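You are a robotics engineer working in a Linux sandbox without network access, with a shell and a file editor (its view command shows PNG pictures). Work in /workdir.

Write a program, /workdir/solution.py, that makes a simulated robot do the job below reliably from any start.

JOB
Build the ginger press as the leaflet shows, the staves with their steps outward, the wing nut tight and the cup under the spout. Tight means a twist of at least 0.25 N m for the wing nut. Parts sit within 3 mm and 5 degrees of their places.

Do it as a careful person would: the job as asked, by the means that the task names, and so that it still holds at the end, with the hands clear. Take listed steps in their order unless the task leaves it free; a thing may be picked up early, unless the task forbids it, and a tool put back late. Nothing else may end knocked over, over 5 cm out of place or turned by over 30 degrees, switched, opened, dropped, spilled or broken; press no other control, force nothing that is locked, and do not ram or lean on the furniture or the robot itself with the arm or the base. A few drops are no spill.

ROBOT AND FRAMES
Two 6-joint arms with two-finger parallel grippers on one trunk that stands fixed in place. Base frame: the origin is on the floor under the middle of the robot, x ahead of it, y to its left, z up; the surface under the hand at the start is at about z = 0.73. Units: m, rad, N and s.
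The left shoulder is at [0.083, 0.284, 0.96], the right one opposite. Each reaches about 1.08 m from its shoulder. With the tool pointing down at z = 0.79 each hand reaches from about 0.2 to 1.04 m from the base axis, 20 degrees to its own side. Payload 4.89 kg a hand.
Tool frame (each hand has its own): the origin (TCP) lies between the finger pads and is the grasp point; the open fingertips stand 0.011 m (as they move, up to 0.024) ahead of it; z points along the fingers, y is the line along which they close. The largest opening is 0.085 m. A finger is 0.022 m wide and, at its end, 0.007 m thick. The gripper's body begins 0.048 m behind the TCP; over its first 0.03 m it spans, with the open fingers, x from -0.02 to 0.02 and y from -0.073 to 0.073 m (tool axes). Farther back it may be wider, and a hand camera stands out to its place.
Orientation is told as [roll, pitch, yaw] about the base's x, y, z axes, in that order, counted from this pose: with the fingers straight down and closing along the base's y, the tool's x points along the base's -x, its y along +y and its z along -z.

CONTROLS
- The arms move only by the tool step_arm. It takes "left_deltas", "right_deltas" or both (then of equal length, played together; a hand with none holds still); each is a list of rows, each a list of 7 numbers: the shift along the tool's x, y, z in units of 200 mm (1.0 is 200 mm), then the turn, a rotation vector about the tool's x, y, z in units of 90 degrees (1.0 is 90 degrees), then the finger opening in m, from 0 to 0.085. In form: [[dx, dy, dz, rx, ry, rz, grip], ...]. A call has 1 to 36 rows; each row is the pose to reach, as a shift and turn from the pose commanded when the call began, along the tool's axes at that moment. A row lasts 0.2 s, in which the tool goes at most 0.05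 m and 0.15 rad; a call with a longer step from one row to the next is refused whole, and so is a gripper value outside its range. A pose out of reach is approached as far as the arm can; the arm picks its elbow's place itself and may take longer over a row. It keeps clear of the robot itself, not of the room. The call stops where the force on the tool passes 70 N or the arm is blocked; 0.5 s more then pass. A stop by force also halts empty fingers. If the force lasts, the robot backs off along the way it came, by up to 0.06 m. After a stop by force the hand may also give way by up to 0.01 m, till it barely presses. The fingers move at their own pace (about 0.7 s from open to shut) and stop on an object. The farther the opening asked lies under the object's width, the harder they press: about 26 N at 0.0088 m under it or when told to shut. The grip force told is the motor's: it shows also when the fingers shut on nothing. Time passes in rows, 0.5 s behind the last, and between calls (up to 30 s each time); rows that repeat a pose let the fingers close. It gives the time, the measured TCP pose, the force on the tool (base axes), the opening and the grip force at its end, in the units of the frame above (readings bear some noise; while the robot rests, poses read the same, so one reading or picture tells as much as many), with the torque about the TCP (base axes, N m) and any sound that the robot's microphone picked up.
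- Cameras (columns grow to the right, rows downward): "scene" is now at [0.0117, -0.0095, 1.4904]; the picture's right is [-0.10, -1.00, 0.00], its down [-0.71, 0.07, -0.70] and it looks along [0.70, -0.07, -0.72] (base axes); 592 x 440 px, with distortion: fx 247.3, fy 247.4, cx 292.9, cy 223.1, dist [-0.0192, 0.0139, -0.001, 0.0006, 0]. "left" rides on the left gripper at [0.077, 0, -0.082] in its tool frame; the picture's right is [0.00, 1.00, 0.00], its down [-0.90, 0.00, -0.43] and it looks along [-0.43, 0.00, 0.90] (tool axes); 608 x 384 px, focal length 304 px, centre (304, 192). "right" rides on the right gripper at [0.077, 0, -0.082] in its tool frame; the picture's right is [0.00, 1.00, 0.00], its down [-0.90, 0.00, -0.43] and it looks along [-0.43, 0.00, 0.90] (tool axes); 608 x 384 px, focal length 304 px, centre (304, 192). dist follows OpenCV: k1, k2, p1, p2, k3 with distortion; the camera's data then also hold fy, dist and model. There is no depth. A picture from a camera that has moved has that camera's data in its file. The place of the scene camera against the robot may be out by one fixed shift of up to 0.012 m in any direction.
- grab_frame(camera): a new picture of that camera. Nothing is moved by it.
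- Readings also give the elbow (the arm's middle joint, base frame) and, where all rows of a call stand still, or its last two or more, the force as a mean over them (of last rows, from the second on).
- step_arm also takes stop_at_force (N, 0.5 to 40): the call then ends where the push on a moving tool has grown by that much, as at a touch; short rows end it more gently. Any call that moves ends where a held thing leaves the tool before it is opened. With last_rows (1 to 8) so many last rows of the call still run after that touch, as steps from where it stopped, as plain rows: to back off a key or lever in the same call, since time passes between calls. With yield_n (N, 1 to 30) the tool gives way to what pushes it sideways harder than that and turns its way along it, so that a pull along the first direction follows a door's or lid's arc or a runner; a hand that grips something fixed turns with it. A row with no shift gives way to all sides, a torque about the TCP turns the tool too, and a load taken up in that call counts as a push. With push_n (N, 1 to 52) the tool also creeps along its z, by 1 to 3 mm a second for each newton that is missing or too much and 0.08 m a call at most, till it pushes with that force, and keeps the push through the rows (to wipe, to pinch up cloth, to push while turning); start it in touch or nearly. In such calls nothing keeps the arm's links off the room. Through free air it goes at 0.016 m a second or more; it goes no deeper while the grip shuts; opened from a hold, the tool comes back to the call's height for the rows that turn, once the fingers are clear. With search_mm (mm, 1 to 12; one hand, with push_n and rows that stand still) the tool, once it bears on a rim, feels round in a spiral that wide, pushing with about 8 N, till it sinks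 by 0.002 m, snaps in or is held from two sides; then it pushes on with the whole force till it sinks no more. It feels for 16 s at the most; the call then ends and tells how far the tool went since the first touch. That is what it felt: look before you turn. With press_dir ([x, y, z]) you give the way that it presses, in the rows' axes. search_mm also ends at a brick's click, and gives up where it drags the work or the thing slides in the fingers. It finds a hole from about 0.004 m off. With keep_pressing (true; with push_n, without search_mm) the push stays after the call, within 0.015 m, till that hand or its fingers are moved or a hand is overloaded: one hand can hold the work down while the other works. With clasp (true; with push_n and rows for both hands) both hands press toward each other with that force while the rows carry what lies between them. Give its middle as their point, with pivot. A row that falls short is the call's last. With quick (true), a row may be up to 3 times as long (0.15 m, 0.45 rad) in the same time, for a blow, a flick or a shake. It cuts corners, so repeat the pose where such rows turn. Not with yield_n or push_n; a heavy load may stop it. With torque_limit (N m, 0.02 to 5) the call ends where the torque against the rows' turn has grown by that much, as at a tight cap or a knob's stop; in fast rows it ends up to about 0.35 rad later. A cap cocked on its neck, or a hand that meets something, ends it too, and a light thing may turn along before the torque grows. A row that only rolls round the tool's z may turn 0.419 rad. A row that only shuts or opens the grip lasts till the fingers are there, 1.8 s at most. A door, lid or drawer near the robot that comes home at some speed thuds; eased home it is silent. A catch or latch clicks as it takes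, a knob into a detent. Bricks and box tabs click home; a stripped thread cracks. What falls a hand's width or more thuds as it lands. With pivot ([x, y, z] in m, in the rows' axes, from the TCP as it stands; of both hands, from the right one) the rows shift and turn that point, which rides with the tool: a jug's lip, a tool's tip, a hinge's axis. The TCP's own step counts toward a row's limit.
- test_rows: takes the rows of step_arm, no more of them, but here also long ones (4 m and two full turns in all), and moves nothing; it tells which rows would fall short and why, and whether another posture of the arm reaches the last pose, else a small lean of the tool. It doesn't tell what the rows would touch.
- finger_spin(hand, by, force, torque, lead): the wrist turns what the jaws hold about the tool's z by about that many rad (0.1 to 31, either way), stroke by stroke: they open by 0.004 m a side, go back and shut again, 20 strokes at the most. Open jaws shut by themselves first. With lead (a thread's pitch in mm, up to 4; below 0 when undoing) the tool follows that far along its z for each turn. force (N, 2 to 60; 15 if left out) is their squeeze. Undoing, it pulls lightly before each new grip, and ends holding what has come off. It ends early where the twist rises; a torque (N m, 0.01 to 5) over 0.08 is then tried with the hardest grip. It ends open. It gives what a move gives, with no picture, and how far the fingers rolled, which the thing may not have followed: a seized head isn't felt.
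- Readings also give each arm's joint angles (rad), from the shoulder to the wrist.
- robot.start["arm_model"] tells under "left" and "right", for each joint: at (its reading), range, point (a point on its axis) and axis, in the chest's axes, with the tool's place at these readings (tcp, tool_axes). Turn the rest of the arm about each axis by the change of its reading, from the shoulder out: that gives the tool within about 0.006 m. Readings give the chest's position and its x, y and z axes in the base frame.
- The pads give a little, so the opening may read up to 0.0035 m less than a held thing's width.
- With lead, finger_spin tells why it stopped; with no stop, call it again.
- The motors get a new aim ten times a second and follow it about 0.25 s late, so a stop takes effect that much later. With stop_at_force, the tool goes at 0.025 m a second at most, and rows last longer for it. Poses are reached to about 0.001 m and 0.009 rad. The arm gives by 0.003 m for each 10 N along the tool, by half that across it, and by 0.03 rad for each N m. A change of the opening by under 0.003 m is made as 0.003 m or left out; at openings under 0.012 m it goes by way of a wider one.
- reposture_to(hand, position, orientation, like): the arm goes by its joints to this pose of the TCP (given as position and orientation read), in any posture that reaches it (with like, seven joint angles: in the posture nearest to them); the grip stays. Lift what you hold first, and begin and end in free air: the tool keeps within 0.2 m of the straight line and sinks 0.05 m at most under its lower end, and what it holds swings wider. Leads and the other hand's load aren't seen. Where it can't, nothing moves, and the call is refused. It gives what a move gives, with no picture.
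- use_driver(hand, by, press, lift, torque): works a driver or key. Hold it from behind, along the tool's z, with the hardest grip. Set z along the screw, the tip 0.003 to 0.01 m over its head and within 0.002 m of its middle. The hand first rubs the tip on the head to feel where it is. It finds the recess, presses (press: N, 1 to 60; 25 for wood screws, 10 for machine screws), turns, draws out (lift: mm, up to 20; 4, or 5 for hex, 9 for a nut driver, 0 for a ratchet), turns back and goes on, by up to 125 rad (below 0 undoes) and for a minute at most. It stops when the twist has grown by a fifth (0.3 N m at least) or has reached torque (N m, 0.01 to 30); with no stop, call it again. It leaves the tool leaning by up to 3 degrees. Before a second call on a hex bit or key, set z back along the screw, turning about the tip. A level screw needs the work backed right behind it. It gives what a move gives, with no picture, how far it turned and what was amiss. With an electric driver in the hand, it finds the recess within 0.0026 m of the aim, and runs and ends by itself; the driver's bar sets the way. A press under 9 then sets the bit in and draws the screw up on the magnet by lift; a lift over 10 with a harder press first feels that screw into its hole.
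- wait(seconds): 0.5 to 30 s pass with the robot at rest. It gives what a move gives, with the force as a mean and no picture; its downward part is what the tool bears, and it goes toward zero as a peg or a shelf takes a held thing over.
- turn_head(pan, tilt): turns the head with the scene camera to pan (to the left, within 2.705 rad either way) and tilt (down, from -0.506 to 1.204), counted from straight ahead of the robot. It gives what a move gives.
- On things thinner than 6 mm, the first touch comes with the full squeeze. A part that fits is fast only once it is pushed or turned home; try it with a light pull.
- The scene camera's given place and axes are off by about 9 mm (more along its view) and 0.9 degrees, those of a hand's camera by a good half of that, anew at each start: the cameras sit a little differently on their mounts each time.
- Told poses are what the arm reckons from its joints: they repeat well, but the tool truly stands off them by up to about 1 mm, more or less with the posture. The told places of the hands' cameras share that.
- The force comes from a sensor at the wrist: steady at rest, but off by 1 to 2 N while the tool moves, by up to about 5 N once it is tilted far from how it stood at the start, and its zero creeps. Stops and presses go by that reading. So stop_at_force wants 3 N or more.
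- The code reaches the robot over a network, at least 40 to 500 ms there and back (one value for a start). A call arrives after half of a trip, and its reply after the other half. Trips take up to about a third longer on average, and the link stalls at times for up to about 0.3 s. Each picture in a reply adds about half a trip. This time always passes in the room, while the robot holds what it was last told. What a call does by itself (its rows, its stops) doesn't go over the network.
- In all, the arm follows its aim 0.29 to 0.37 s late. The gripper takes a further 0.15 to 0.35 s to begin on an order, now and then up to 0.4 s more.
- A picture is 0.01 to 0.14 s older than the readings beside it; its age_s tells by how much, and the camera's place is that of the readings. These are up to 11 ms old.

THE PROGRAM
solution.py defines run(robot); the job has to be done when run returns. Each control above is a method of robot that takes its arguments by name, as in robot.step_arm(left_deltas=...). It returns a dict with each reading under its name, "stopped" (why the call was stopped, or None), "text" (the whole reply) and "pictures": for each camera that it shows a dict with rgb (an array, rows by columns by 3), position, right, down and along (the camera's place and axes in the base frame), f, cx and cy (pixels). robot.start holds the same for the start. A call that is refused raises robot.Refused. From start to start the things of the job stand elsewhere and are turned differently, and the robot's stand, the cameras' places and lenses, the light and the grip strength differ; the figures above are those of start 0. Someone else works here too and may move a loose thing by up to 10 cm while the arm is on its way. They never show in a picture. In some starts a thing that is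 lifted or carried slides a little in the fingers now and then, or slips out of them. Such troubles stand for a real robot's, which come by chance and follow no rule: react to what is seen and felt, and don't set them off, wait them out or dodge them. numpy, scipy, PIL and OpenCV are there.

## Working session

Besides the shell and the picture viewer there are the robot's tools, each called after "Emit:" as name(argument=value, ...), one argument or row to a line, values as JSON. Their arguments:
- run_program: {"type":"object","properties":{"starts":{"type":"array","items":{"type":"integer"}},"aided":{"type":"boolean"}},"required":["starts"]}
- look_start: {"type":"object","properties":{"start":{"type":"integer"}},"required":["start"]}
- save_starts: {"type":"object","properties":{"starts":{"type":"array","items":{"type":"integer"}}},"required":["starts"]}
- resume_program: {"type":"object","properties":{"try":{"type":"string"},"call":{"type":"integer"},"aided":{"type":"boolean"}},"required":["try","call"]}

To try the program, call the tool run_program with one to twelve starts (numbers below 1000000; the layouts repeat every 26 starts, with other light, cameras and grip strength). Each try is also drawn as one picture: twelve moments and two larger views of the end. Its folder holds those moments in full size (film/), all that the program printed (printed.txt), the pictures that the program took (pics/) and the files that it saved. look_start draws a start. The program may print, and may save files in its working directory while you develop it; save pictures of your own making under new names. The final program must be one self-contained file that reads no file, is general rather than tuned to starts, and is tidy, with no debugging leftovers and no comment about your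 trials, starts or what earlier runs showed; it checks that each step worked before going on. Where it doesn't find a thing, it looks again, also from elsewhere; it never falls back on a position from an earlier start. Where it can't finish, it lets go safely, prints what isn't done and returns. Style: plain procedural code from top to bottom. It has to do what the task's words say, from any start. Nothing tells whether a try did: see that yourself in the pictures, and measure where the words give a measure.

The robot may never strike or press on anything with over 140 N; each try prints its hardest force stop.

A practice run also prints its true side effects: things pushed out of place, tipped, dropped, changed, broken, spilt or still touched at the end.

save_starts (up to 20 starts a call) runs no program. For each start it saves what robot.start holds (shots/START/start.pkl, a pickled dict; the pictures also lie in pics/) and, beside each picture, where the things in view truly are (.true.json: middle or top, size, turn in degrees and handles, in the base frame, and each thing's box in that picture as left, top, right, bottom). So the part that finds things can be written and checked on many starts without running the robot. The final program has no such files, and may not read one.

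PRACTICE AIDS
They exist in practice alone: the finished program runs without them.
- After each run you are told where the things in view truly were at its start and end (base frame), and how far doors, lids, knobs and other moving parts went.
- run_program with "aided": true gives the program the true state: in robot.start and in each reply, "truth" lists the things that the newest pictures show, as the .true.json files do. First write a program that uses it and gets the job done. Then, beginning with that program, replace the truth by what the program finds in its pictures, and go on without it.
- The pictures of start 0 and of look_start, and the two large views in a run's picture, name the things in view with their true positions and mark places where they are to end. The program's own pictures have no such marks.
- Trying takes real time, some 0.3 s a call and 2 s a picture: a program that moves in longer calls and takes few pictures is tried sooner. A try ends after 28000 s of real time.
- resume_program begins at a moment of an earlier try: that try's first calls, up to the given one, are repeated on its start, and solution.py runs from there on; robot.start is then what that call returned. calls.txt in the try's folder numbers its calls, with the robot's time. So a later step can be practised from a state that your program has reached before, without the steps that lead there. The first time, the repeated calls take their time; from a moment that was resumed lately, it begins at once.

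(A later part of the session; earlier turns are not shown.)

```bash
cd /workdir; ls; ls src dev runs; wc -l src/*.py dev/*.py; cat src/p1_geom.py src/p2a_arm.py
```

```text
dev
mont.py
pics
runs
shots
solution.py
src
start0
view
dev:
base0.py
build.sh
c1.py
cal10.pkl
cal10left.pkl
cal10right.pkl
crop.py
dbg.py
e_survey.py
exp_common.py
g1.py
lib.py
log10.pkl
m1.py
m2.py
m3.py
m4.py
m5.py
m6.py
m7.py
m8.py
m9.py
s1.py
show.py
t1.py
t2.py
t3.py
t4.py
t6.py

runs:
002_start1
004_start0
005_start10
008_start10
010_start0
010_start1
010_start14
010_start15
010_start18
010_start2
010_start20
010_start22
010_start25
010_start3
010_start6
010_start7

src:
p1_geom.py
p2a_arm.py
p2b_parts.py
p3_fit.py
p4_move.py
p5_press.py
p6_see.py
  194 src/p1_geom.py
  120 src/p2a_arm.py
   90 src/p2b_parts.py
  171 src/p3_fit.py
  157 src/p4_move.py
  187 src/p5_press.py
  141 src/p6_see.py
   59 dev/base0.py
   22 dev/c1.py
   13 dev/crop.py
   24 dev/dbg.py
   20 dev/e_survey.py
   22 dev/exp_common.py
   15 dev/g1.py
   32 dev/lib.py
   53 dev/m1.py
   79 dev/m2.py
   40 dev/m3.py
   13 dev/m4.py
   19 dev/m5.py
   31 dev/m6.py
   24 dev/m7.py
   21 dev/m8.py
   23 dev/m9.py
   18 dev/s1.py
   13 dev/show.py
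   12 dev/t1.py
    9 dev/t2.py
    9 dev/t3.py
   25 dev/t4.py
    8 dev/t6.py
 1664 total
"""Builds the ginger press: pucks, staves, hoops, plate, block, washer, wing nut, cup.

Parts are found by fitting their solid models to the hand cameras' pictures. Poses are 4x4 matrices in the base frame.
"""
from functools import lru_cache

import cv2
import numpy as np
from scipy.spatial.transform import Rotation

UP = np.array([0.0, 0.0, 1.0])
DEG = np.pi / 180


# ---------------------------------------------------------------- poses

def frame(position=(0, 0, 0), turn=(0, 0, 0)):
    """A pose from a position and a rotation vector."""
    pose = np.eye(4)
    pose[:3, :3] = Rotation.from_rotvec(np.asarray(turn, float)).as_matrix()
    pose[:3, 3] = position
    return pose


def flat(x, y, z, yaw=0.0):
    return frame((x, y, z), (0, 0, yaw))


def inverse(pose):
    out = np.eye(4)
    out[:3, :3] = pose[:3, :3].T
    out[:3, 3] = -pose[:3, :3].T @ pose[:3, 3]
    return out


def carry(pose, points):
    return np.asarray(points, float) @ pose[:3, :3].T + pose[:3, 3]


def shifted(pose, shift):
    out = pose.copy()
    out[:3, 3] += shift
    return out


def nudged(pose, step):
    """The pose shifted by step[:3] and turned about its own origin by step[3:], in base axes."""
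    out = shifted(pose, step[:3])
    out[:3, :3] = Rotation.from_rotvec(np.asarray(step[3:], float)).as_matrix() @ pose[:3, :3]
    return out


def difference(goal, pose):
    """The step that nudges pose to goal."""
    turn = Rotation.from_matrix(goal[:3, :3] @ pose[:3, :3].T).as_rotvec()
    return np.r_[goal[:3, 3] - pose[:3, 3], turn]


def yaw_of(pose):
    return np.arctan2(pose[1, 0], pose[0, 0])


def tilt_of(pose):
    return np.arccos(np.clip(pose[2, 2], -1, 1))


def wrap(angle, period=2 * np.pi):
    return (angle + period / 2) % period - period / 2


def unit(vectors):
    return vectors / (np.linalg.norm(vectors, axis=-1, keepdims=True) + 1e-12)


def norm(vector):
    return float(np.linalg.norm(vector))


def dot(first, second):
    return (first * second).sum(-1)


# ---------------------------------------------------------------- solids

def circle(radius, x=0.0, y=0.0, sides=32):
    angles = np.arange(sides) * 2 * np.pi / sides
    radius = radius * (1 + (np.pi / sides) ** 2 / 3)
    return np.c_[x + radius * np.cos(angles), y + radius * np.sin(angles)]


def rectangle(x0, x1, y0, y1):
    return np.array([[x0, y0], [x1, y0], [x1, y1], [x0, y1]], float)


def prism(outline, z0, z1, hole=None, pose=np.eye(4), step=0.0015):
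    """A convex outline drawn up from z0 to z1, with an optional convex hole.

    It holds its bounding planes, and points along its edges: each row is a point, its tangent, the normals of the
    two faces that meet there and a kind (0 smooth, 1 sharp, 2 rim of the hole).
    """
    planes, edges = [], []
    for inner, corners in enumerate([outline] if hole is None else [outline, hole]):
        corners = np.c_[np.asarray(corners, float), np.zeros(len(corners))]
        if np.cross(corners[1] - corners[0], corners[2] - corners[1])[2] < 0:
            corners = corners[::-1]
        sides = np.roll(corners, -1, 0) - corners
        normals = unit(np.cross(sides, UP))
        bounds = np.c_[normals, dot(normals, corners)]
        bounds = bounds if inner else np.vstack([bounds, [0, 0, 1, z1], [0, 0, -1, -z0]])
        turned = bounds[:, :3] @ pose[:3, :3].T
        planes.append(np.c_[turned, bounds[:, 3] + turned @ pose[:3, 3]])
        for k, (corner, side, normal) in enumerate(zip(corners, sides, normals)):
            count = max(1, round(norm(side) / step))
            for share in (np.arange(count) + 0.5) / count:
                for z, face in ((z0, -UP), (z1, UP)):
                    edges.append([*(corner + share * side + z * UP), *side / norm(side), *face,
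                                  *(-normal if inner else normal), 1 + inner])
            count = 0 if inner else max(1, round((z1 - z0) / step))
            for share in (np.arange(count) + 0.5) / max(count, 1):
                edges.append([*(corner + (z0 + share * (z1 - z0)) * UP), *UP, *normals[k - 1], *normal,
                              normal @ normals[k - 1] < 0.9])
    edges = np.array(edges, float)
    edges[:, :12] = (edges[:, :12].reshape(-1, 3) @ pose[:3, :3].T).reshape(-1, 12)
    edges[:, :3] += pose[:3, 3]
    return dict(planes=planes, edges=edges)


def box(x0, x1, y0, y1, z0, z1, **options):
    return prism(rectangle(x0, x1, y0, y1), z0, z1, **options)


def gap(solids, points):
    """A lower bound of each point's distance to the solids; below zero inside."""
    nearest = np.full(len(points), np.inf)
    for solid in solids:
        depth = [(points @ bounds[:, :3].T - bounds[:, 3]).max(1) for bounds in solid["planes"]]
        nearest = np.minimum(nearest, depth[0] if len(depth) == 1 else np.maximum(depth[0], -depth[1]))
    return nearest


def body(*solids):
    """Joins solids into a model: its outer edges, a thinned-out cloud of points and the box and ball round it."""
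    edges = np.vstack([solid["edges"] for solid in solids])
    points = edges[np.unique(np.round(edges[:, :3] / 0.002), axis=0, return_index=True)[1], :3]
    beside = 0.0001 * (edges[:, 6:9] - edges[:, 9:12])
    outer = np.minimum(gap(solids, edges[:, :3] + beside), gap(solids, edges[:, :3] - beside)) > 0
    low, high = edges[:, :3].min(0), edges[:, :3].max(0)
    return dict(solids=solids, edges=edges[outer], points=points, low=low, high=high,
                middle=(low + high) / 2, radius=np.linalg.norm(points - (low + high) / 2, axis=1).max())


def thing(model, pose):
    return dict(model=model, pose=pose)


def middle_of(item):
    return carry(item["pose"], item["model"]["middle"])


def first_hit(things, eye, rays, grow=0.0):
    """For each ray from eye, the multiple of it at which it enters one of the things; infinite where it enters none."""
    nearest = np.full(len(rays), np.inf)
    directions = unit(rays)
    for item in things:
        offset, radius = middle_of(item) - eye, item["model"]["radius"] + 2 * abs(grow) + 0.001
        rows = np.flatnonzero(offset @ offset - np.maximum(directions @ offset, 0) ** 2 < radius ** 2)
        own_eye, own_rays = carry(inverse(item["pose"]), eye), rays[rows] @ item["pose"][:3, :3]
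        for solid in item["model"]["solids"] if len(rows) else ():
            spans = []
            for bounds, sign in zip(solid["planes"], (1, -1)):
                slope = own_rays @ bounds[:, :3].T
                slope[np.abs(slope) < 1e-12] = 1e-12
                reach = (bounds[:, 3] + sign * grow - bounds[:, :3] @ own_eye) / slope
                spans.append((np.where(slope < 0, reach, -np.inf).max(1), np.where(slope > 0, reach, np.inf).min(1)))
            enter, leave = spans[0]
            if len(spans) > 1:
                enter = np.where((spans[1][0] <= enter) & (enter <= spans[1][1]), spans[1][1], enter)
            nearest[rows] = np.minimum(nearest[rows], np.where((enter < leave) & (enter > 0), enter, np.inf))
    return nearest


def distance(item, things, limit):
    """A lower bound of the distance between a thing and the nearest of other things, or limit if that is less."""
    middle = middle_of(item)
    for other in things:
        if norm(middle_of(other) - middle) > item["model"]["radius"] + other["model"]["radius"] + limit:
            continue
        for cloud, target in ((item, other), (other, item)):
            points = carry(inverse(target["pose"]) @ cloud["pose"], cloud["model"]["points"])
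            margin = max(limit, 0)
            points = points[np.all((points > target["model"]["low"] - margin) & (points < target["model"]["high"] + margin), 1)]
            if len(points):
                limit = min(limit, gap(target["model"]["solids"], points).min())
    return limit


# ---------------------------------------------------------------- the robot

HANDS = {"left": 1, "right": -1}
OTHER = {"left": "right", "right": "left"}
POINTING_DOWN = np.diag([-1.0, 1.0, -1.0])
FULL_OPENING = 0.085
UPPER_ARM, FOREARM, WRIST_LINK, WRIST_OFFSET, HAND_LENGTH = 0.425, 0.392, 0.1, 0.134, 0.242
ROLL_LIMIT = 2.95
CAMERA_AT = np.array([0.077, 0.0, -0.082])
CAMERA_TILT = 25.55 * DEG
CAMERA_ALONG = np.array([-np.sin(CAMERA_TILT), 0.0, np.cos(CAMERA_TILT)])


def shoulder(hand):
    return np.array([0.06, 0.42 * HANDS[hand], 0.96])


def bearing(hand, point):
    return np.arctan2(point[1] - shoulder(hand)[1], point[0] - shoulder(hand)[0])


def posture(hand, poses):
    """The arm at one or many tool poses: its spare reach, the wrist's roll and the places and axes of its links."""
    axis = poses[..., :3, 2]
    wrist = poses[..., :3, 3] - HAND_LENGTH * axis - shoulder(hand)
    offset = np.minimum(1, WRIST_OFFSET / np.hypot(wrist[..., 0], wrist[..., 1]))
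    heading = np.arctan2(wrist[..., 1], wrist[..., 0]) + HANDS[hand] * np.arcsin(offset)
    ahead = np.stack([np.cos(heading), np.sin(heading), 0 * heading], -1)
    link = unit(dot(axis, ahead)[..., None] * UP - axis[..., 2:] * ahead)
    side = np.cross(link, axis)
    knuckle = wrist - WRIST_LINK * link
    forearm_end = dot(knuckle, ahead)[..., None] * ahead + knuckle[..., 2:] * UP
    return dict(spare=UPPER_ARM + FOREARM - np.linalg.norm(forearm_end, axis=-1), ahead=ahead, link=link, side=side,
                wrist=wrist, knuckle=knuckle, forearm_end=forearm_end,
                roll=np.arctan2(-dot(poses[..., :3, 0], side), -dot(poses[..., :3, 0], link)))


def reachable(hand, poses, spare=0.004):
    arm = posture(hand, poses)
    return (arm["spare"] > spare) & (arm["spare"] < 0.55) & (np.abs(arm["roll"]) < ROLL_LIMIT)


def arm_balls(hand, pose):
    """Centres and radii of balls that cover the wrist and the forearm."""
    arm = posture(hand, pose)
    end = arm["forearm_end"]
    along = min(UPPER_ARM, (UPPER_ARM ** 2 - FOREARM ** 2 + norm(end) ** 2) / (2 * norm(end)))
    rise = unit(end) @ arm["ahead"] * UP - unit(end)[2] * arm["ahead"]
    elbow = along * unit(end) + np.sqrt(UPPER_ARM ** 2 - along ** 2) * rise
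    links = [(arm["wrist"] + 0.09 * pose[:3, 2], arm["wrist"] - 0.025 * pose[:3, 2], 5, 0.046),
             (arm["wrist"], arm["knuckle"] - 0.025 * arm["link"], 5, 0.046),
             (arm["knuckle"], end + 0.025 * unit(end - arm["knuckle"]), 6, 0.048), (end, elbow, 12, 0.052)]
    centres = np.vstack([np.linspace(first, last, count) for first, last, count, _ in links]) + shoulder(hand)
    return centres, np.concatenate([np.full(count, radius) for _, _, count, radius in links])


def fingertip(width):
    """How far the fingertips stand ahead of the TCP at this opening."""
    return np.sqrt(0.0571 ** 2 - (width / 2 - 0.0055) ** 2) - 0.0325


@lru_cache(maxsize=None)
def gripper(millimetres):
    """The gripper with its camera at this opening, as a body in the tool's frame."""
    inner, tip = millimetres / 2000, fingertip(millimetres / 1000)
    finger = [(0.011, rectangle(inner, inner + 0.007, tip - 0.037, tip)),
              (0.011, [(inner + 0.002, tip - 0.006), (inner + 0.0115, tip - 0.006), (inner + 0.028, tip - 0.042),
                       (inner + 0.002, tip - 0.042)]),
              (0.0135, [(inner + 0.004, tip - 0.035), (inner + 0.024, tip - 0.035), (inner + 0.033, tip - 0.043),
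                        (inner + 0.033, tip - 0.053), (inner + 0.004, tip - 0.053)]),
              (0.0135, [(inner + 0.02, tip - 0.046), (inner + 0.033, tip - 0.046),
                        (0.064 + 0.2 * inner, -0.058 - 0.5 * inner), (0.064 + 0.2 * inner, -0.092), (0.03, -0.092)]),
              (0.0195, [(inner + 0.001, tip - 0.037), (inner + 0.014, tip - 0.037), (inner + 0.014, tip - 0.05),
                        (0.02, -0.088), (0.006, -0.088)])]
    across = np.eye(4)[:, [1, 2, 0, 3]]
    fingers = [prism(np.multiply(outline, (side, 1)), -half, half, pose=across, step=0.003)
               for half, outline in finger for side in (1, -1)]
    return body(*fingers, box(-0.02, 0.02, -0.022, 0.022, -0.1, -0.048, step=0.01),
                prism(circle(0.04, sides=12), -0.16, -0.08, step=0.01),
                box(0.062, 0.1, -0.023, 0.023, -0.12, -0.084, step=0.01),
                box(-0.057, 0.07, -0.02, 0.02, -0.135, -0.084, step=0.01))


def hand_at(pose, opening):
    return thing(gripper(round(opening * 1000)), pose)


def leaning(position, yaw, lean=0.0):
    """A tool pose turned by yaw, its fingers pointing lean away from straight down and from the camera's side."""
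    pose = flat(*position, yaw) @ frame(turn=(0, -lean, 0))
    pose[:3, :3] = pose[:3, :3] @ POINTING_DOWN
    return pose


def looking(target, heading, slant, roll, distance):
    """The tool pose whose camera looks at target along heading, slant away from straight down."""
    pose = leaning(target, heading, slant - CAMERA_TILT) @ frame(turn=roll * CAMERA_ALONG)
    return pose @ frame(-CAMERA_AT - distance * CAMERA_ALONG)


def between(hand, start, goal, stride, swing):
    """Poses from start to goal on a straight line, with the wrist rolling the way that its joint allows."""
    rolls = [posture(hand, pose)["roll"] for pose in (start, goal)]
    step = difference(goal, start)
    if abs(rolls[1] - rolls[0]) < 1.0:
        count = int(max(norm(step[:3]) / stride, norm(step[3:]) / swing)) + 1
        return [nudged(start, step * k / count) for k in range(1, count + 1)]
    count = int(max(norm(step[:3]) / stride, (abs(rolls[1] - rolls[0]) + 2 * norm(step[:3])
                                              + 2 * norm(goal[:3, 2] - start[:3, 2])) / swing)) + 1
    poses = []
    for share in np.arange(1, count + 1) / count:
        pose = shifted(start, step[:3] * share)
        pose[:3, 2] = unit(start[:3, 2] * (1 - share) + goal[:3, 2] * share)
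        arm, roll = posture(hand, pose), rolls[0] + (rolls[1] - rolls[0]) * share
        pose[:3, 0] = -np.cos(roll) * arm["link"] - np.sin(roll) * arm["side"]
        pose[:3, 1] = np.cross(pose[:3, 2], pose[:3, 0])
        poses.append(pose)
    return poses
```

```bash
cd /workdir; cat src/p2b_parts.py src/p3_fit.py
```

```text
# ---------------------------------------------------------------- the press and its parts

# The press's frame lies at the middle of the slotted disc's top, with the spout along its -y.
TABLE_BELOW_DISC = 0.080
SLOT_CIRCLE, SLOT_DEPTH, DISC_RADIUS = 0.038, 0.014, 0.0505
SPINDLE_TOP = 0.1095
CUP_REST = np.array([0.0, -0.0995, -0.074])
SPINDLE = body(prism(circle(0.0057, sides=16), 0, SPINDLE_TOP))
PRESS = body(box(-0.07, 0.07, -0.135, 0.075, -0.08, -0.074, step=0.006),
             prism(circle(0.034, sides=12), -0.074, -0.02, step=0.006),
             prism(circle(0.066), -0.02, -0.003, step=0.006), prism(circle(DISC_RADIUS), -0.003, 0, step=0.006),
             box(-0.012, 0.012, -0.087, -0.06, -0.018, -0.006, step=0.003),
             prism(circle(0.029, 0, CUP_REST[1], 16), -0.074, -0.0705, circle(0.0255, 0, CUP_REST[1], 16), step=0.006))
RACK = body(box(-0.052, 0.052, -0.108, 0.108, 0, 0.0195, step=0.003))
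RACK_HOLES = [flat(x, 0.042 * row, 0.005) for x in (-0.0275, 0.0275) for row in range(-2, 3)]
RACK_COLOUR = (46, 22, 0.25)
LEAFLET = body(box(0, 0.003, -0.212, 0.212, 0, 0.298, pose=frame(turn=(0, 26 * DEG, 0)), step=0.006))
TABLE = body(box(-1, 1, -1.2, 1.2, -0.05, 0, step=3))


def ring(outer, inner, z0, z1):
    return prism(circle(outer), z0, z1, circle(inner, sides=16), step=0.002)


def wing(side):
    outline = np.array([(0.010, 0.003), (0.0287, 0.012), (0.0285, 0.029), (0.019, 0.030), (0.010, 0.019)])
    return prism(outline * (side, 1), -0.0035, 0.0035, pose=frame(turn=(np.pi / 2, 0, 0)))


def rests(model, *turns):
    """Ways to lie on a level top: the model turned by these (roll, pitch) angles in degrees, round its middle."""
    poses = []
    for turn in turns:
        pose = frame(turn=Rotation.from_euler("xy", turn, degrees=True).as_rotvec()) @ frame(-model["middle"])
        poses.append(shifted(pose, -UP * carry(pose, model["edges"][:, :3])[:, 2].min()))
    return poses


def kind(solids, colour, turns, grips, *ways):
    """A kind of part.

    colour: hue, its tolerance and the least saturation. turns: in how many turns about its axis it is the same
    (ROUND for any). grips: point, closing direction, width and cost of each place to hold it. ways: other ways to lie.
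    """
    model = body(*solids)
    return dict(model=model, colour=colour, turns=turns, grips=grips, rests=rests(model, (0, 0), *ways))


def across(width, heights, x=0.0, axis=(0, 1, 0), cost=0.0):
    """Grips at several heights, the best first."""
    return [((x, 0, z), axis, width, cost + 0.35 * rank) for rank, z in enumerate(heights)]


def hoop(outer, inner, ear):
    solids = [prism(circle(outer, sides=48), 0, 0.014, circle(inner, sides=48), step=0.003),
              box(outer - 0.002, ear, -0.0045, 0.0045, 0, 0.014), box(-ear, 0.002 - outer, -0.0045, 0.0045, 0, 0.014)]
    grips = across(0.009, (0.006, 0.009), ear - 0.004) + across(0.009, (0.006, 0.009), ear - 0.007)
    for angle in np.arange(45, 136, 22.5) * DEG:
        outward = np.array([np.cos(angle), np.sin(angle), 0])
        grips.append((outward * (outer + inner - 0.0015) / 2 + 0.008 * UP, outward, 0.0062, 0.6))
    return kind(solids, None, 2, grips)


ROUND = 24
KINDS = {
    "puck": kind([ring(0.028, 0.0073, 0, 0.02)], (75, 11, 0.2), ROUND, across(0.056, (0.008, 0.011, 0.014)), (90, 0)),
    "stave": kind([box(-0.0055, 0.0055, -0.00825, 0.00825, 0, 0.058), box(-0.0055, 0.0011, -0.00825, 0.00825, 0.058, 0.078)],
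                  (54, 15, 0.35), 1, across(0.0165, (0.066, 0.069, 0.072, 0.075), -0.0022)
                  + across(0.0066, (0.066, 0.069, 0.072, 0.075), -0.0022, (1, 0, 0)), (90, 0), (-90, 0), (0, 90), (0, -90)),
    "wide hoop": hoop(0.0503, 0.0457, 0.067),
    "narrow hoop": hoop(0.0456, 0.0409, 0.062),
    "plate": kind([ring(0.0304, 0.0064, 0, 0.011), ring(0.017, 0.0064, 0.011, 0.0275)], (56, 12, 0.25), ROUND,
                  across(0.034, (0.019, 0.022, 0.0245)) + across(0.0608, (0.0055, 0.008), cost=0.5), (180, 0), (129, 0)),
    "block": kind([box(-0.025, 0.025, -0.014, 0.014, 0, 0.016, hole=circle(0.0065, sides=16))], (36, 16, 0.22), 2,
                  across(0.028, (0.007, 0.01, 0.012)) + across(0.05, (0.007, 0.01, 0.012), 0, (1, 0, 0), 0.3), (90, 0), (0, 90)),
    "washer": kind([ring(0.014, 0.0066, 0, 0.011)], (67, 14, 0.3), ROUND, across(0.028, (0.0055, 0.007, 0.0085)), (90, 0)),
    "wing nut": kind([ring(0.012, 0.006, 0, 0.02), wing(1), wing(-1)], (0, 16, 0.45), 2,
                     across(0.024, (0.012, 0.015)) + across(0.0574, (0.019, 0.023), 0, (1, 0, 0), 0.2)
                     + [((0, 0, 0.011), (0, 0, 1), 0.022, 1.5)], (90, 0), (180, 0)),
    "cup": kind([ring(0.024, 0.0215, 0.003, 0.044), prism(circle(0.024), 0, 0.003)], (-45, 24, 0.35), ROUND,
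                across(0.048, (0.026, 0.033)), (90, 0), (180, 0)),
}
STAVE = KINDS["stave"]["model"]


def part(name, pose):
    """A part's record. Its state is loose, held, lost or fitted."""
    return dict(name=name, model=KINDS[name]["model"], pose=pose, state="loose")


# ---------------------------------------------------------------- fitting models to pictures

def camera_of(picture):
    camera = frame(picture["position"])
    camera[:3, :3] = Rotation.from_matrix(np.c_[picture["right"], picture["down"], picture["along"]]).as_matrix()
    return camera


def project(view, points):
    local = carry(inverse(view["camera"]), points)
    return local[:, :2] / np.maximum(local[:, 2:], 1e-3) * view["f"] + view["centre"]


def rays_through(view, pixels):
    pixels = np.atleast_2d(pixels)
    return np.c_[(pixels - view["centre"]) / view["f"], np.ones(len(pixels))] @ view["camera"][:3, :3].T


def on_level(view, pixels, z):
    """Where the pixels' rays meet the height z."""
    eye, rays = view["camera"][:3, 3], rays_through(view, pixels)
    return eye + rays * ((z - eye[2]) / np.minimum(rays[:, 2], -1e-3))[:, None]


def sample(image, pixels):
    grid = np.asarray(pixels, np.float32).reshape(len(pixels), -1, 2)
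    values = cv2.remap(image, grid[..., 0], grid[..., 1], cv2.INTER_LINEAR, borderMode=cv2.BORDER_REPLICATE)
    return values.reshape(np.shape(pixels)[:-1] + image.shape[2:])


def in_sight(view, points, blockers):
    """Which of the points lie in the picture with nothing in front of them."""
    eye, pixels = view["camera"][:3, 3], project(view, points)
    height, width = view["rgb"].shape[:2]
    inside = np.all((pixels > 5) & (pixels < [width - 6, height - 6]), axis=1)
    inside &= (points - eye) @ view["camera"][:3, 2] > 0.03
    return inside & (first_hit(view["hands"], eye, points - eye, 0.001) > 0.98) & (
        first_hit(blockers, eye, points - eye, 0.0005) > 0.985)


def picture_normals(view, points, tangents):
    along = unit(project(view, points + 1e-4 * tangents) - project(view, points))
    return np.c_[-along[:, 1], along[:, 0]]


def find_edges(image, pixels, normals, reach, falling=False):
    """The offset along each normal of the best edge within reach pixels, and a weight from 0 to 1 for its contrast."""
    offsets = np.arange(-reach - 1.5, reach + 1.51, 0.5)
    lines = pixels[:, None] + offsets[None, :, None] * normals[:, None]
    across = np.c_[-normals[:, 1], normals[:, 0]][:, None]
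    profile = sum(sample(image, lines + k * across) for k in (-1, 0, 1)).reshape(len(pixels), len(offsets), -1) / 3
    change, offsets = (profile[:, 2:] - profile[:, :-2]) / (profile.mean(1, keepdims=True) + 0.08), offsets[1:-1]
    slope = np.maximum(-change[..., 0], 0) if falling else np.sqrt((change ** 2).mean(2))
    best = 1 + np.argmax(slope[:, 1:-1] * np.exp(-0.5 * (offsets[1:-1] / reach) ** 2), axis=1)
    before, peak, after = (slope[np.arange(len(pixels)), best + k] for k in (-1, 0, 1))
    true_peak = (peak >= before) & (peak >= after)
    fine = 0.25 * (before - after) / np.minimum(before - 2 * peak + after, -1e-6)
    return offsets[best] + fine * true_peak, np.clip(peak / 0.1 - 0.5, 0, 1) * true_peak


def solve(misfit, weights, spread, start, scale):
    """Robust least squares: the parameters that make misfit small, with a prior of the given spread round zero."""
    x = np.array(start, float)
    errors = misfit(x)
    slopes = np.array([(misfit(x + 1e-6 * axis) - errors) / 1e-6 for axis in np.eye(len(x))]).T
    prior = np.diag((2 * scale / np.asarray(spread, float)) ** 2)
    for _ in range(6):
        errors = misfit(x)
        weighted = slopes.T * (weights / (1 + (errors / scale) ** 2))
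        x = x - np.linalg.solve(weighted @ slopes + prior, weighted @ errors + prior @ x)
    return x


def colour_mask(view, colour):
    """How much each pixel has this colour, from 0 to 1, with the greys of the picture taken as neutral."""
    if "hue" not in view:
        rgb = cv2.GaussianBlur(view["rgb"], (0, 0), 0.8)
        dull = (np.ptp(rgb, axis=2) < 0.3 * rgb.max(2)) & (rgb.max(2) > 0.5 * np.percentile(rgb, 80))
        rgb = rgb / np.median(rgb[dull] if dull.any() else rgb.reshape(-1, 3), 0)
        warm, yellow = rgb[..., 0] - rgb[..., 1], rgb[..., 1] - rgb[..., 2]
        view.update(hue=np.arctan2(yellow, warm) / DEG, saturation=np.hypot(warm, yellow) / (rgb.mean(2) + 0.25))
    hue, tolerance, least = colour
    return np.float32(np.clip((tolerance - np.abs(wrap(view["hue"] - hue, 360))) / 6 + 0.5, 0, 1)
                      * np.clip(2 * view["saturation"] / least - 1.2, 0, 1))


def visible_edges(view, item, blockers):
    """The thing's edge points in plain sight: their rows, pixels, normals in the picture and which lie on its outline.

    On the outline the normal points away from the thing.
    """
    edges, pose, eye = item["model"]["edges"], item["pose"], view["camera"][:3, 3]
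    towards = unit(carry(inverse(pose), eye) - edges[:, :3])
    first, second = dot(edges[:, 6:9], towards), dot(edges[:, 9:12], towards)
    rows = np.flatnonzero((first * second < 0) | ((np.minimum(first, second) > 0.12) & (edges[:, 12] > 0)))
    points = carry(pose, edges[rows, :3])
    seen = (first_hit([item], eye, points - eye, -0.0002) > 0.999) & in_sight(view, points, blockers)
    rows, points = rows[seen], points[seen]
    pixels, normals = project(view, points), picture_normals(view, points, edges[rows, 3:6] @ pose[:3, :3].T)
    behind, ahead = (np.isfinite(first_hit([item], eye, rays_through(view, pixels + way * normals))) for way in (-1.5, 1.5))
    normals[ahead & ~behind] *= -1
    return rows, pixels, normals, ahead != behind


def match_edges(view, item, reach, blockers, mask=None):
    """Pairs the thing's edge points with edges in the picture: the points, their targets, normals and weights.

    With a mask of the thing's colour only its outline is paired, with the mask's border.
    """
    rows, pixels, normals, outline = visible_edges(view, item, blockers)
    if mask is not None:
        rows, pixels, normals, outline = rows[outline], pixels[outline], normals[outline], outline[outline]
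    if not len(rows):
        return np.zeros((0, 3)), pixels, normals, np.zeros(0)
    offsets, weights = find_edges(view["light"] if mask is None else mask, pixels, normals, reach, mask is not None)
    return item["model"]["edges"][rows, :3], pixels + offsets[:, None] * normals, normals, weights * np.where(outline, 1, 0.6)


def fit_pose(views, item, blockers, spread, colour=None, axes=None, reaches=(7, 4, 2.5, 1.5)):
    """Fits the thing's pose to the pictures. Gives the thing at that pose and the share of its edges that were found.

    spread tells how far it may plausibly be shifted and turned, in the given axes (by default upright, at its middle).
    """
    axes = frame(middle_of(item)) if axes is None else axes
    inside = inverse(axes) @ item["pose"]
    masks = [colour and colour_mask(view, colour) for view in views]

    def posed(x):
        return dict(item, pose=axes @ frame(x[:3], x[3:]) @ inside)

    def misfit(x):
        pose = posed(x)["pose"]
        return np.concatenate([dot(project(view, carry(pose, points)) - targets, normals)
                               for view, (points, targets, normals, _) in zip(views, matches)])

    x, share = np.zeros(6), 0.0
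    for reach in reaches:
        matches = [match_edges(view, posed(x), reach, blockers, mask if reach > 3 else None) for view, mask in zip(views, masks)]
        weights = np.concatenate([match[3] for match in matches])
        if len(weights) < 12:
            return item, 0.0
        x = solve(misfit, weights, spread, x, max(0.4, reach / 4))
        share = np.mean(np.minimum(weights / 0.6, 1) * (np.abs(misfit(x)) < 0.7))
    return posed(x), float(share)


def window(view, item, blockers, mask):
    """Rays round the thing's place, the mask's values there, and how far each ray gets before something else hides it."""
    eye, middle = view["camera"][:3, 3], middle_of(item)
    size = 1.3 * item["model"]["radius"] * view["f"] / max((middle - eye) @ view["camera"][:3, 2], 0.04)
    pixels = project(view, middle[None]) + size * np.mgrid[-1:1:36j, -1:1:36j].reshape(2, -1).T
    rays = rays_through(view, pixels)
    hidden = np.minimum(first_hit(view["hands"], eye, rays, 0.002), first_hit(blockers, eye, rays, 0.002))
    hidden[np.any((pixels < 0) | (pixels > np.array(mask.shape[::-1]) - 1), axis=1)] = 0
    return rays, sample(mask, pixels), hidden


def overlap(view, item, rays, values, hidden):
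    """How well the thing's outline and the coloured patch agree, from 0 to 1, and the share of the thing in sight."""
    depth = first_hit([item], view["camera"][:3, 3], rays)
    seen = depth < hidden + 0.003
    stray = values[np.isinf(depth) & np.isinf(hidden)].sum()
    return values[seen].sum() / (seen.sum() + stray + 1), seen.sum() / (np.isfinite(depth).sum() + 1)


def evidence(views, item, blockers, colour):
    """The overlap over several pictures, each counted by how much of the thing it shows."""
    scores = np.array([overlap(view, item, *window(view, item, blockers, colour_mask(view, colour))) for view in views])
    return float(scores[:, 0] @ scores[:, 1] ** 2 / ((scores[:, 1] ** 2).sum() + 0.05))
```

```bash
cd /workdir; cat src/p4_move.py src/p5_press.py
```

```text
# ---------------------------------------------------------------- moving

class Setback(Exception):
    """A step went wrong in a way that a fresh look and another try may put right."""


def note(job, reply):
    """Takes the readings of a reply over."""
    job["reply"] = reply
    for hand in HANDS:
        pose = frame(reply[hand + "_position"] + job["offset"][hand])
        pose[:3, :3] = Rotation.from_euler("xyz", reply[hand + "_orientation"]).as_matrix() @ POINTING_DOWN
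        job["tool"][hand] = pose
        job["width"][hand] = reply[hand + "_grip_width"]
        lag = difference(pose, job["aim"].get(hand, pose))
        if hand not in job["aim"] or norm(lag[:3]) > 0.0025 or norm(lag[3:]) > 0.02:
            job["aim"][hand] = pose
    return reply


def play(job, hand, poses, **options):
    """Sends the poses as rows, in as few calls as it may. Returns why the arm stopped early, if it did."""
    poses = list(poses)
    while poses:
        start, rows = inverse(job["aim"][hand]), []
        for pose in poses[:36]:
            step = difference(start @ pose, np.eye(4))
            if rows and norm(step[3:]) > 2.7:
                break
            rows.append([*(step[:3] / 0.2), *(step[3:] / (np.pi / 2)), job["grip"][hand]])
        job["aim"][hand] = poses[len(rows) - 1]
        poses = poses[len(rows):]
        reply = note(job, job["robot"].step_arm(**{hand + "_deltas": rows}, **options))
        if reply["stopped"]:
            job["aim"][hand] = job["tool"][hand]
            return reply["stopped"]
    return None


def move(job, hand, goal, stride=0.02, swing=0.08, **options):
    """A straight move, at most stride metres and swing radians a row."""
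    return play(job, hand, between(hand, job["aim"][hand], goal, stride, swing), **options)


def set_grip(job, hand, opening):
    job["grip"][hand] = float(np.clip(opening, 0, FULL_OPENING))
    play(job, hand, [job["aim"][hand]] * 2)
    for _ in range(3):
        before = job["width"][hand]
        note(job, job["robot"].wait(seconds=0.5))
        if abs(job["width"][hand] - before) < 0.0004:
            break
    return job["width"][hand]


def force_on(job, hand):
    return np.array(note(job, job["robot"].wait(seconds=0.5))[hand + "_mean force"])


def room(job, *without):
    """All known things that stand or lie somewhere, but for the given ones."""
    things = list(job["fixtures"].values()) + [part for part in job["parts"] if part["state"] in ("loose", "fitted")]
    return [item for item in things if not any(item is other for other in without)]


def arm_is_clear(hand, pose, things, margin=0.006):
    centres, radii = arm_balls(hand, pose)
    for item in things:
        near = np.linalg.norm(centres - middle_of(item), axis=1) < radii + margin + item["model"]["radius"]
        if near.any():
            local = carry(inverse(item["pose"]), centres[near])
            if (gap(item["model"]["solids"], local) < radii[near] + margin).any():
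                return False
    return True


def arms_are_apart(hand, pose, opening, other_pose, other_opening):
    own, other = hand_at(pose, opening), hand_at(other_pose, other_opening)
    (centres, radii), (other_centres, other_radii) = arm_balls(hand, pose), arm_balls(OTHER[hand], other_pose)
    if (np.linalg.norm(centres[:, None] - other_centres, axis=2) < radii[:, None] + other_radii + 0.04).any():
        return False
    return (distance(own, [other], 0.03) >= 0.03 and arm_is_clear(hand, pose, [other], 0.03)
            and arm_is_clear(OTHER[hand], other_pose, [own], 0.03))


def headroom(job, hand, pose, things, limit):
    """How far the hand and its load stay from the things at this pose, up to limit."""
    opening = max(job["grip"][hand], job["width"][hand])
    limit = distance(hand_at(pose, opening), things, limit)
    load = job["load"][hand]
    return limit if load is None else distance(thing(load["model"], pose @ load["in hand"]), things, limit)


def raised(hand, pose, z):
    """The pose lifted to the height z, and drawn toward the shoulder as far as the reach demands."""
    pose = shifted(pose, UP * max(0, z - pose[2, 3]))
    for _ in range(20):
        if posture(hand, pose)["spare"] < 0.012:
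            pose = shifted(pose, -0.01 * posture(hand, pose)["ahead"])
    return pose


def waypoint_choices(hand, start, goal):
    """Lists of waypoints between two poses, the shortest first."""
    top = max(start[2, 3], goal[2, 3])
    yield []
    for z in (top, top + 0.04, top + 0.09, top + 0.16):
        yield from ([raised(hand, start, z)], [raised(hand, goal, z)], [raised(hand, start, z), raised(hand, goal, z)])
    drawn_back = [pose @ frame((0, 0, -0.05)) for pose in (start, goal)]
    for z in (0, top + 0.06, top + 0.14):
        middle = [raised(hand, pose, z) for pose in drawn_back]
        yield from ([middle[0]], [middle[1]], [drawn_back[0], *middle, drawn_back[1]])
    for z in (top + 0.05, top + 0.15):
        for yaw in (0, 90 * DEG, -90 * DEG):
            near = leaning((0.66, 0.27 * HANDS[hand], z), yaw)
            yield from ([near], [raised(hand, start, z), near, raised(hand, goal, z)])


def find_route(job, hand, goal):
    """The rows of a free way to goal, with as wide a berth as can be had; None if there is none."""
    start, other, things = job["aim"][hand], OTHER[hand], room(job)
    ends = [(pose[:3, 3], headroom(job, hand, pose, things, 0.03)) for pose in (start, goal)]

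    def apart(pose):
        return arms_are_apart(hand, pose, job["width"][hand], job["tool"][other], job["width"][other])

    def free(pose, berth):
        need = min([berth] + [min(0.7 * spare, spare - 0.001) + 6 * berth * norm(pose[:3, 3] - at) for at, spare in ends])
        return headroom(job, hand, pose, things, need) >= need and arm_is_clear(hand, pose, things, 0.0) and apart(pose)

    for berth in (0.022, 0.007) if apart(goal) else ():
        for waypoints in waypoint_choices(hand, start, goal):
            stops = [start] + waypoints + [goal]
            legs = [(first, last) for first, last in zip(stops, stops[1:]) if norm(difference(first, last)) > 1e-6]
            poses = [pose for leg in legs for pose in between(hand, *leg, 0.012, 0.06)] + [goal]
            if reachable(hand, np.array(poses), 0.001).all() and all(free(pose, berth) for pose in poses[2::6] + poses):
                return [pose for leg in legs for pose in between(hand, *leg, 0.035, 0.13)]
    return None


def parked(hand):
    return leaning((0.56, 0.5 * HANDS[hand], 1.02), 0.0)


def go(job, hand, goal, may_clear=True):
    """Takes the hand to goal through free air, after getting the other hand out of the way if need be."""
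    rows = find_route(job, hand, goal)
    if rows is None and may_clear:
        go(job, OTHER[hand], parked(OTHER[hand]), may_clear=False)
        rows = find_route(job, hand, goal)
    if rows is None:
        raise Setback("no free way for the %s hand" % hand)
    stopped = play(job, hand, rows)
    if stopped:
        raise Setback(stopped)


# ---------------------------------------------------------------- finding the press, calibrating the cameras

def take_view(job, hand):
    picture = job["robot"].grab_frame(camera=hand)["pictures"][hand]
    rgb = picture["rgb"].astype(np.float32)
    told = shifted(camera_of(picture), job["offset"][hand])
    return dict(hand=hand, told=told, camera=told @ job["mount"][hand], rgb=rgb,
                told_f=picture["f"], f=picture["f"] * job["zoom"][hand],
                centre=np.array([picture["cx"], picture["cy"]]) - 0.5,
                light=(rgb / max(np.percentile(rgb, 70), 1)) ** 2.2,
                hands=[hand_at(job["tool"][side], job["width"][side]) for side in HANDS])


def viewpoint(job, hand, target, heading, slant, roll, reach, suits=lambda pose: True):
    """The free tool pose nearest to the wished-for look at target that has it in plain sight; None if there is none."""
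    changes = np.mgrid[-7:9, -2:4, -4:5, 0:4].reshape(4, -1).T
    changes = changes[np.argsort(np.abs(changes) @ (1.0, 0.8, 0.7, 0.75), kind="stable")]
    things = room(job)
    blockers = [item for item in things if gap(item["model"]["solids"], carry(inverse(item["pose"]), [target]))[0] > 0.008]
    for turn, more_slant, more_roll, more_reach in changes * (22.5 * DEG, 10 * DEG, 35 * DEG, 0.03):
        if not -0.01 < slant + more_slant < 76 * DEG:
            continue
        pose = looking(target, heading + turn, slant + more_slant, roll + more_roll, reach + more_reach)
        eye = carry(pose, CAMERA_AT)
        if (reachable(hand, pose, 0.012) and -pose[2, 2] > 0.35 and first_hit(blockers, eye, (target - eye)[None])[0] > 1
                and headroom(job, hand, pose, things, 0.02) >= 0.02 and arm_is_clear(hand, pose, things, 0.02)
                and suits(pose)):
            return pose
    return None


def scene_from_above(picture, z, xs, ys):
    """The scene picture as a map of the level z, with the table's grey made white."""
    lens = np.array([[picture["f"], 0, picture["cx"] - 0.5], [0, picture.get("fy", picture["f"]), picture["cy"] - 0.5],
                     [0, 0, 1]])
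    grid = np.stack(np.meshgrid(xs, ys, [z], indexing="ij"), -1).reshape(-1, 3)
    pixels = cv2.projectPoints(carry(inverse(camera_of(picture)), grid), np.zeros(3), np.zeros(3), lens,
                               np.array(picture.get("dist", np.zeros(5)), float))[0]
    top = sample(picture["rgb"].astype(np.float32), pixels.reshape(len(xs), len(ys), 2))
    return top / np.median(top.reshape(-1, 3), 0)


def spot_press(picture, table_z):
    """The press's rough pose from the scene picture, by the red tray round the grey disc; None if it doesn't show."""
    xs, ys = np.arange(0.5, 1.15, 0.002), np.arange(-0.5, 0.5, 0.002)

    def redness(z):
        top = scene_from_above(picture, z, xs, ys)
        return np.clip((top[..., 0] - top[..., 1:].max(2)) / (top.max(2) + 0.1) * 2 - 0.3, 0, 1)

    radius = np.hypot(*np.mgrid[-35:36, -35:36]) * 0.002
    tray, disc = (radius > 0.053) & (radius < 0.065), radius < 0.048
    score = cv2.filter2D(redness(table_z + TABLE_BELOW_DISC), -1, tray / tray.sum() - disc / disc.sum())
    row, column = np.unravel_index(score.argmax(), score.shape)
    if score.max() < 0.3:
        return None
    base, tail = redness(table_z + 0.006), np.mgrid[-0.066:0.067:0.006, -0.131:-0.07:0.006, 0:1].reshape(3, -1).T
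    poses = [flat(xs[row], ys[column], table_z + TABLE_BELOW_DISC, yaw) for yaw in np.arange(-180, 180, 3) * DEG]
    return max(poses, key=lambda pose: sample(base, ((carry(pose, tail)[:, :2] - (xs[0], ys[0])) / 0.002)[:, ::-1]).mean())


def slot_pose(number):
    return flat(0, 0, 0, 36 * DEG * number) @ flat(SLOT_CIRCLE, 0, 0)


def disc_edges():
    """Points on the rims of the disc and its slots, each with a tangent that has the bright disc on its left."""
    rows = []
    for number in range(10):
        slot = slot_pose(number)
        for share in (-0.55, -0.18, 0.18, 0.55):
            for side in (1, -1):
                rows.append([*carry(slot, (side * 0.006, share * 0.00875, 0)), *(-side * slot[:3, 1])])
                rows.append([*carry(slot, (share * 0.006, side * 0.00875, 0)), *(side * slot[:3, 0])])
    for angle in np.arange(80) * 4.5 * DEG:
        rows.append([DISC_RADIUS * np.cos(angle), DISC_RADIUS * np.sin(angle), 0, -np.sin(angle), np.cos(angle), 0])
    return np.array(rows)


DISC_EDGES = disc_edges()


def locate_disc(view, press):
    """The picture's best match for the slotted disc near where press puts it, as the pixels of DISC_EDGES."""
    bright, best = cv2.GaussianBlur(np.sqrt(view["rgb"][..., 1]), (0, 0), 1.2), (-np.inf, None)
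    for yaw in np.arange(-12, 13, 4) * DEG:
        pose = press @ flat(0, 0, 0, yaw)
        points = carry(pose, DISC_EDGES[:, :3])
        pixels, normals = project(view, points), picture_normals(view, points, DISC_EDGES[:, 3:] @ pose[:3, :3].T)
        middle = np.round(pixels.mean(0))
        for scale in (0.9, 0.95, 1.0, 1.05, 1.1):
            kernel, spots = np.zeros((241, 241), np.float32), (pixels - middle) * scale
            for side in (1, -1):
                cells = np.clip(np.round(spots + 120 - side * 1.7 * normals).astype(int), 0, 240)
                np.add.at(kernel, (cells[:, 1], cells[:, 0]), side)
            _, score, _, spot = cv2.minMaxLoc(cv2.filter2D(bright, -1, kernel))
            best = max(best, (score, spots + spot), key=lambda entry: entry[0])
    return best[1]


def match_disc(view, press, reach, blockers):
    """Pairs the disc's edge points with edges in the picture: the points, their targets, normals and weights."""
    points = carry(press, DISC_EDGES[:, :3])
    pixels, normals = project(view, points), picture_normals(view, points, DISC_EDGES[:, 3:] @ press[:3, :3].T)
    offsets, weights = find_edges(view["light"][..., 1], pixels, normals, reach, falling=True)
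    return DISC_EDGES[:, :3], pixels + offsets[:, None] * normals, normals, weights * in_sight(view, points, blockers)


def remounted(view, mount, zoom):
    return dict(view, camera=view["told"] @ mount, f=view["told_f"] * zoom)


def fit_mount(views, press):
    """Fits the press's pose and one camera's mounting and zoom to its pictures; gives each one's share of edges found."""
    def unpack(x):
        return press @ flat(*x[:4]), [remounted(view, frame(x[4:7], x[7:10]), 1 + x[10]) for view in views]

    def rough_misfit(x):
        pose, turned = unpack(x)
        return np.concatenate([(project(view, carry(pose, DISC_EDGES[:, :3])) - view["disc"]).ravel() for view in turned])

    def misfit(x):
        pose, turned = unpack(x)
        return np.concatenate([dot(project(view, carry(pose, points)) - targets, normals)
                               for view, (points, targets, normals, _) in zip(turned, matches)])

    spread, x = [0.05, 0.05, 0.01, 0.2, 0.004, 0.004, 0.008, 0.01, 0.01, 0.01, 0.004], np.zeros(11)
    for scale in (10, 3, 1.5):
        x = solve(rough_misfit, 0.02, spread, x, scale)
    for reach in (4, 3, 2, 2):
        pose, turned = unpack(x)
        matches = [match_disc(view, pose, reach, [thing(SPINDLE, pose)]) for view in turned]
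        weights = np.concatenate([match[3] for match in matches])
        x = solve(misfit, weights, spread, x, reach / 5)
    found = (weights * (np.abs(misfit(x)) < 0.8)).reshape(len(views), -1).mean(1)
    return unpack(x)[0], frame(x[4:7], x[7:10]), 1 + x[10], found


def set_press(job, pose):
    job["press"], job["table z"] = pose, pose[2, 3] - TABLE_BELOW_DISC
    job["fixtures"].update(press=thing(PRESS, pose), spindle=thing(SPINDLE, pose),
                           table=thing(TABLE, flat(pose[0, 3], pose[1, 3], job["table z"])))


def find_press(job):
    """Spots the press with the scene camera; if it doesn't show, parks the hands and turns the head."""
    robot = job["robot"]
    press = spot_press(robot.start["pictures"]["scene"], job["table z"])
    for pan in (0.0, 0.3, -0.3):
        if press is None:
            for hand in HANDS:
                go(job, hand, parked(hand))
            note(job, robot.turn_head(pan=pan, tilt=0.75))
            press = spot_press(robot.grab_frame(camera="scene")["pictures"]["scene"], job["table z"])
    if press is None:
        raise Setback("the press's base wasn't found")
    set_press(job, press)


def calibrate(job, hand, first):
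    """Looks at the disc from several sides, to learn where the press stands and how this hand's camera is mounted.

    The first hand sets the press's pose; the second one's readings are shifted to agree with it.
    """
    views, press, side = [], job["press"], HANDS[hand]
    for turn, slant, roll, aside in ((0, 25, 0, 0), (-60, 45, -20, 0.14), (0, 25, 90, 0), (60, 50, 20, -0.14), (0, 10, -80, 0),
                                     (0, 45, 0, 0), (30, 25, 45, 0), (-30, 25, -45, 0)):
        heading = bearing(hand, press[:3, 3]) + turn * DEG * side
        target = carry(flat(*press[:3, 3], heading), (0, aside * side, 0))
        pose = viewpoint(job, hand, target, heading, slant * DEG, roll * DEG * side, 0.24)
        if pose is None:
            continue
        go(job, hand, pose)
        view = take_view(job, hand)
        views.append(dict(view, disc=locate_disc(view, press)))
        press, job["mount"][hand], job["zoom"][hand], found = fit_mount(views, job["press"])
        if (found > 0.5).sum() >= 5:
            if first:
                set_press(job, press)
            else:
                job["offset"][hand] = job["press"][:3, 3] - press[:3, 3]
                job["aim"][hand] = shifted(job["aim"][hand], job["offset"][hand])
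                note(job, job["reply"])
            return
    raise Setback("the %s camera didn't make the slotted disc out" % hand)
```

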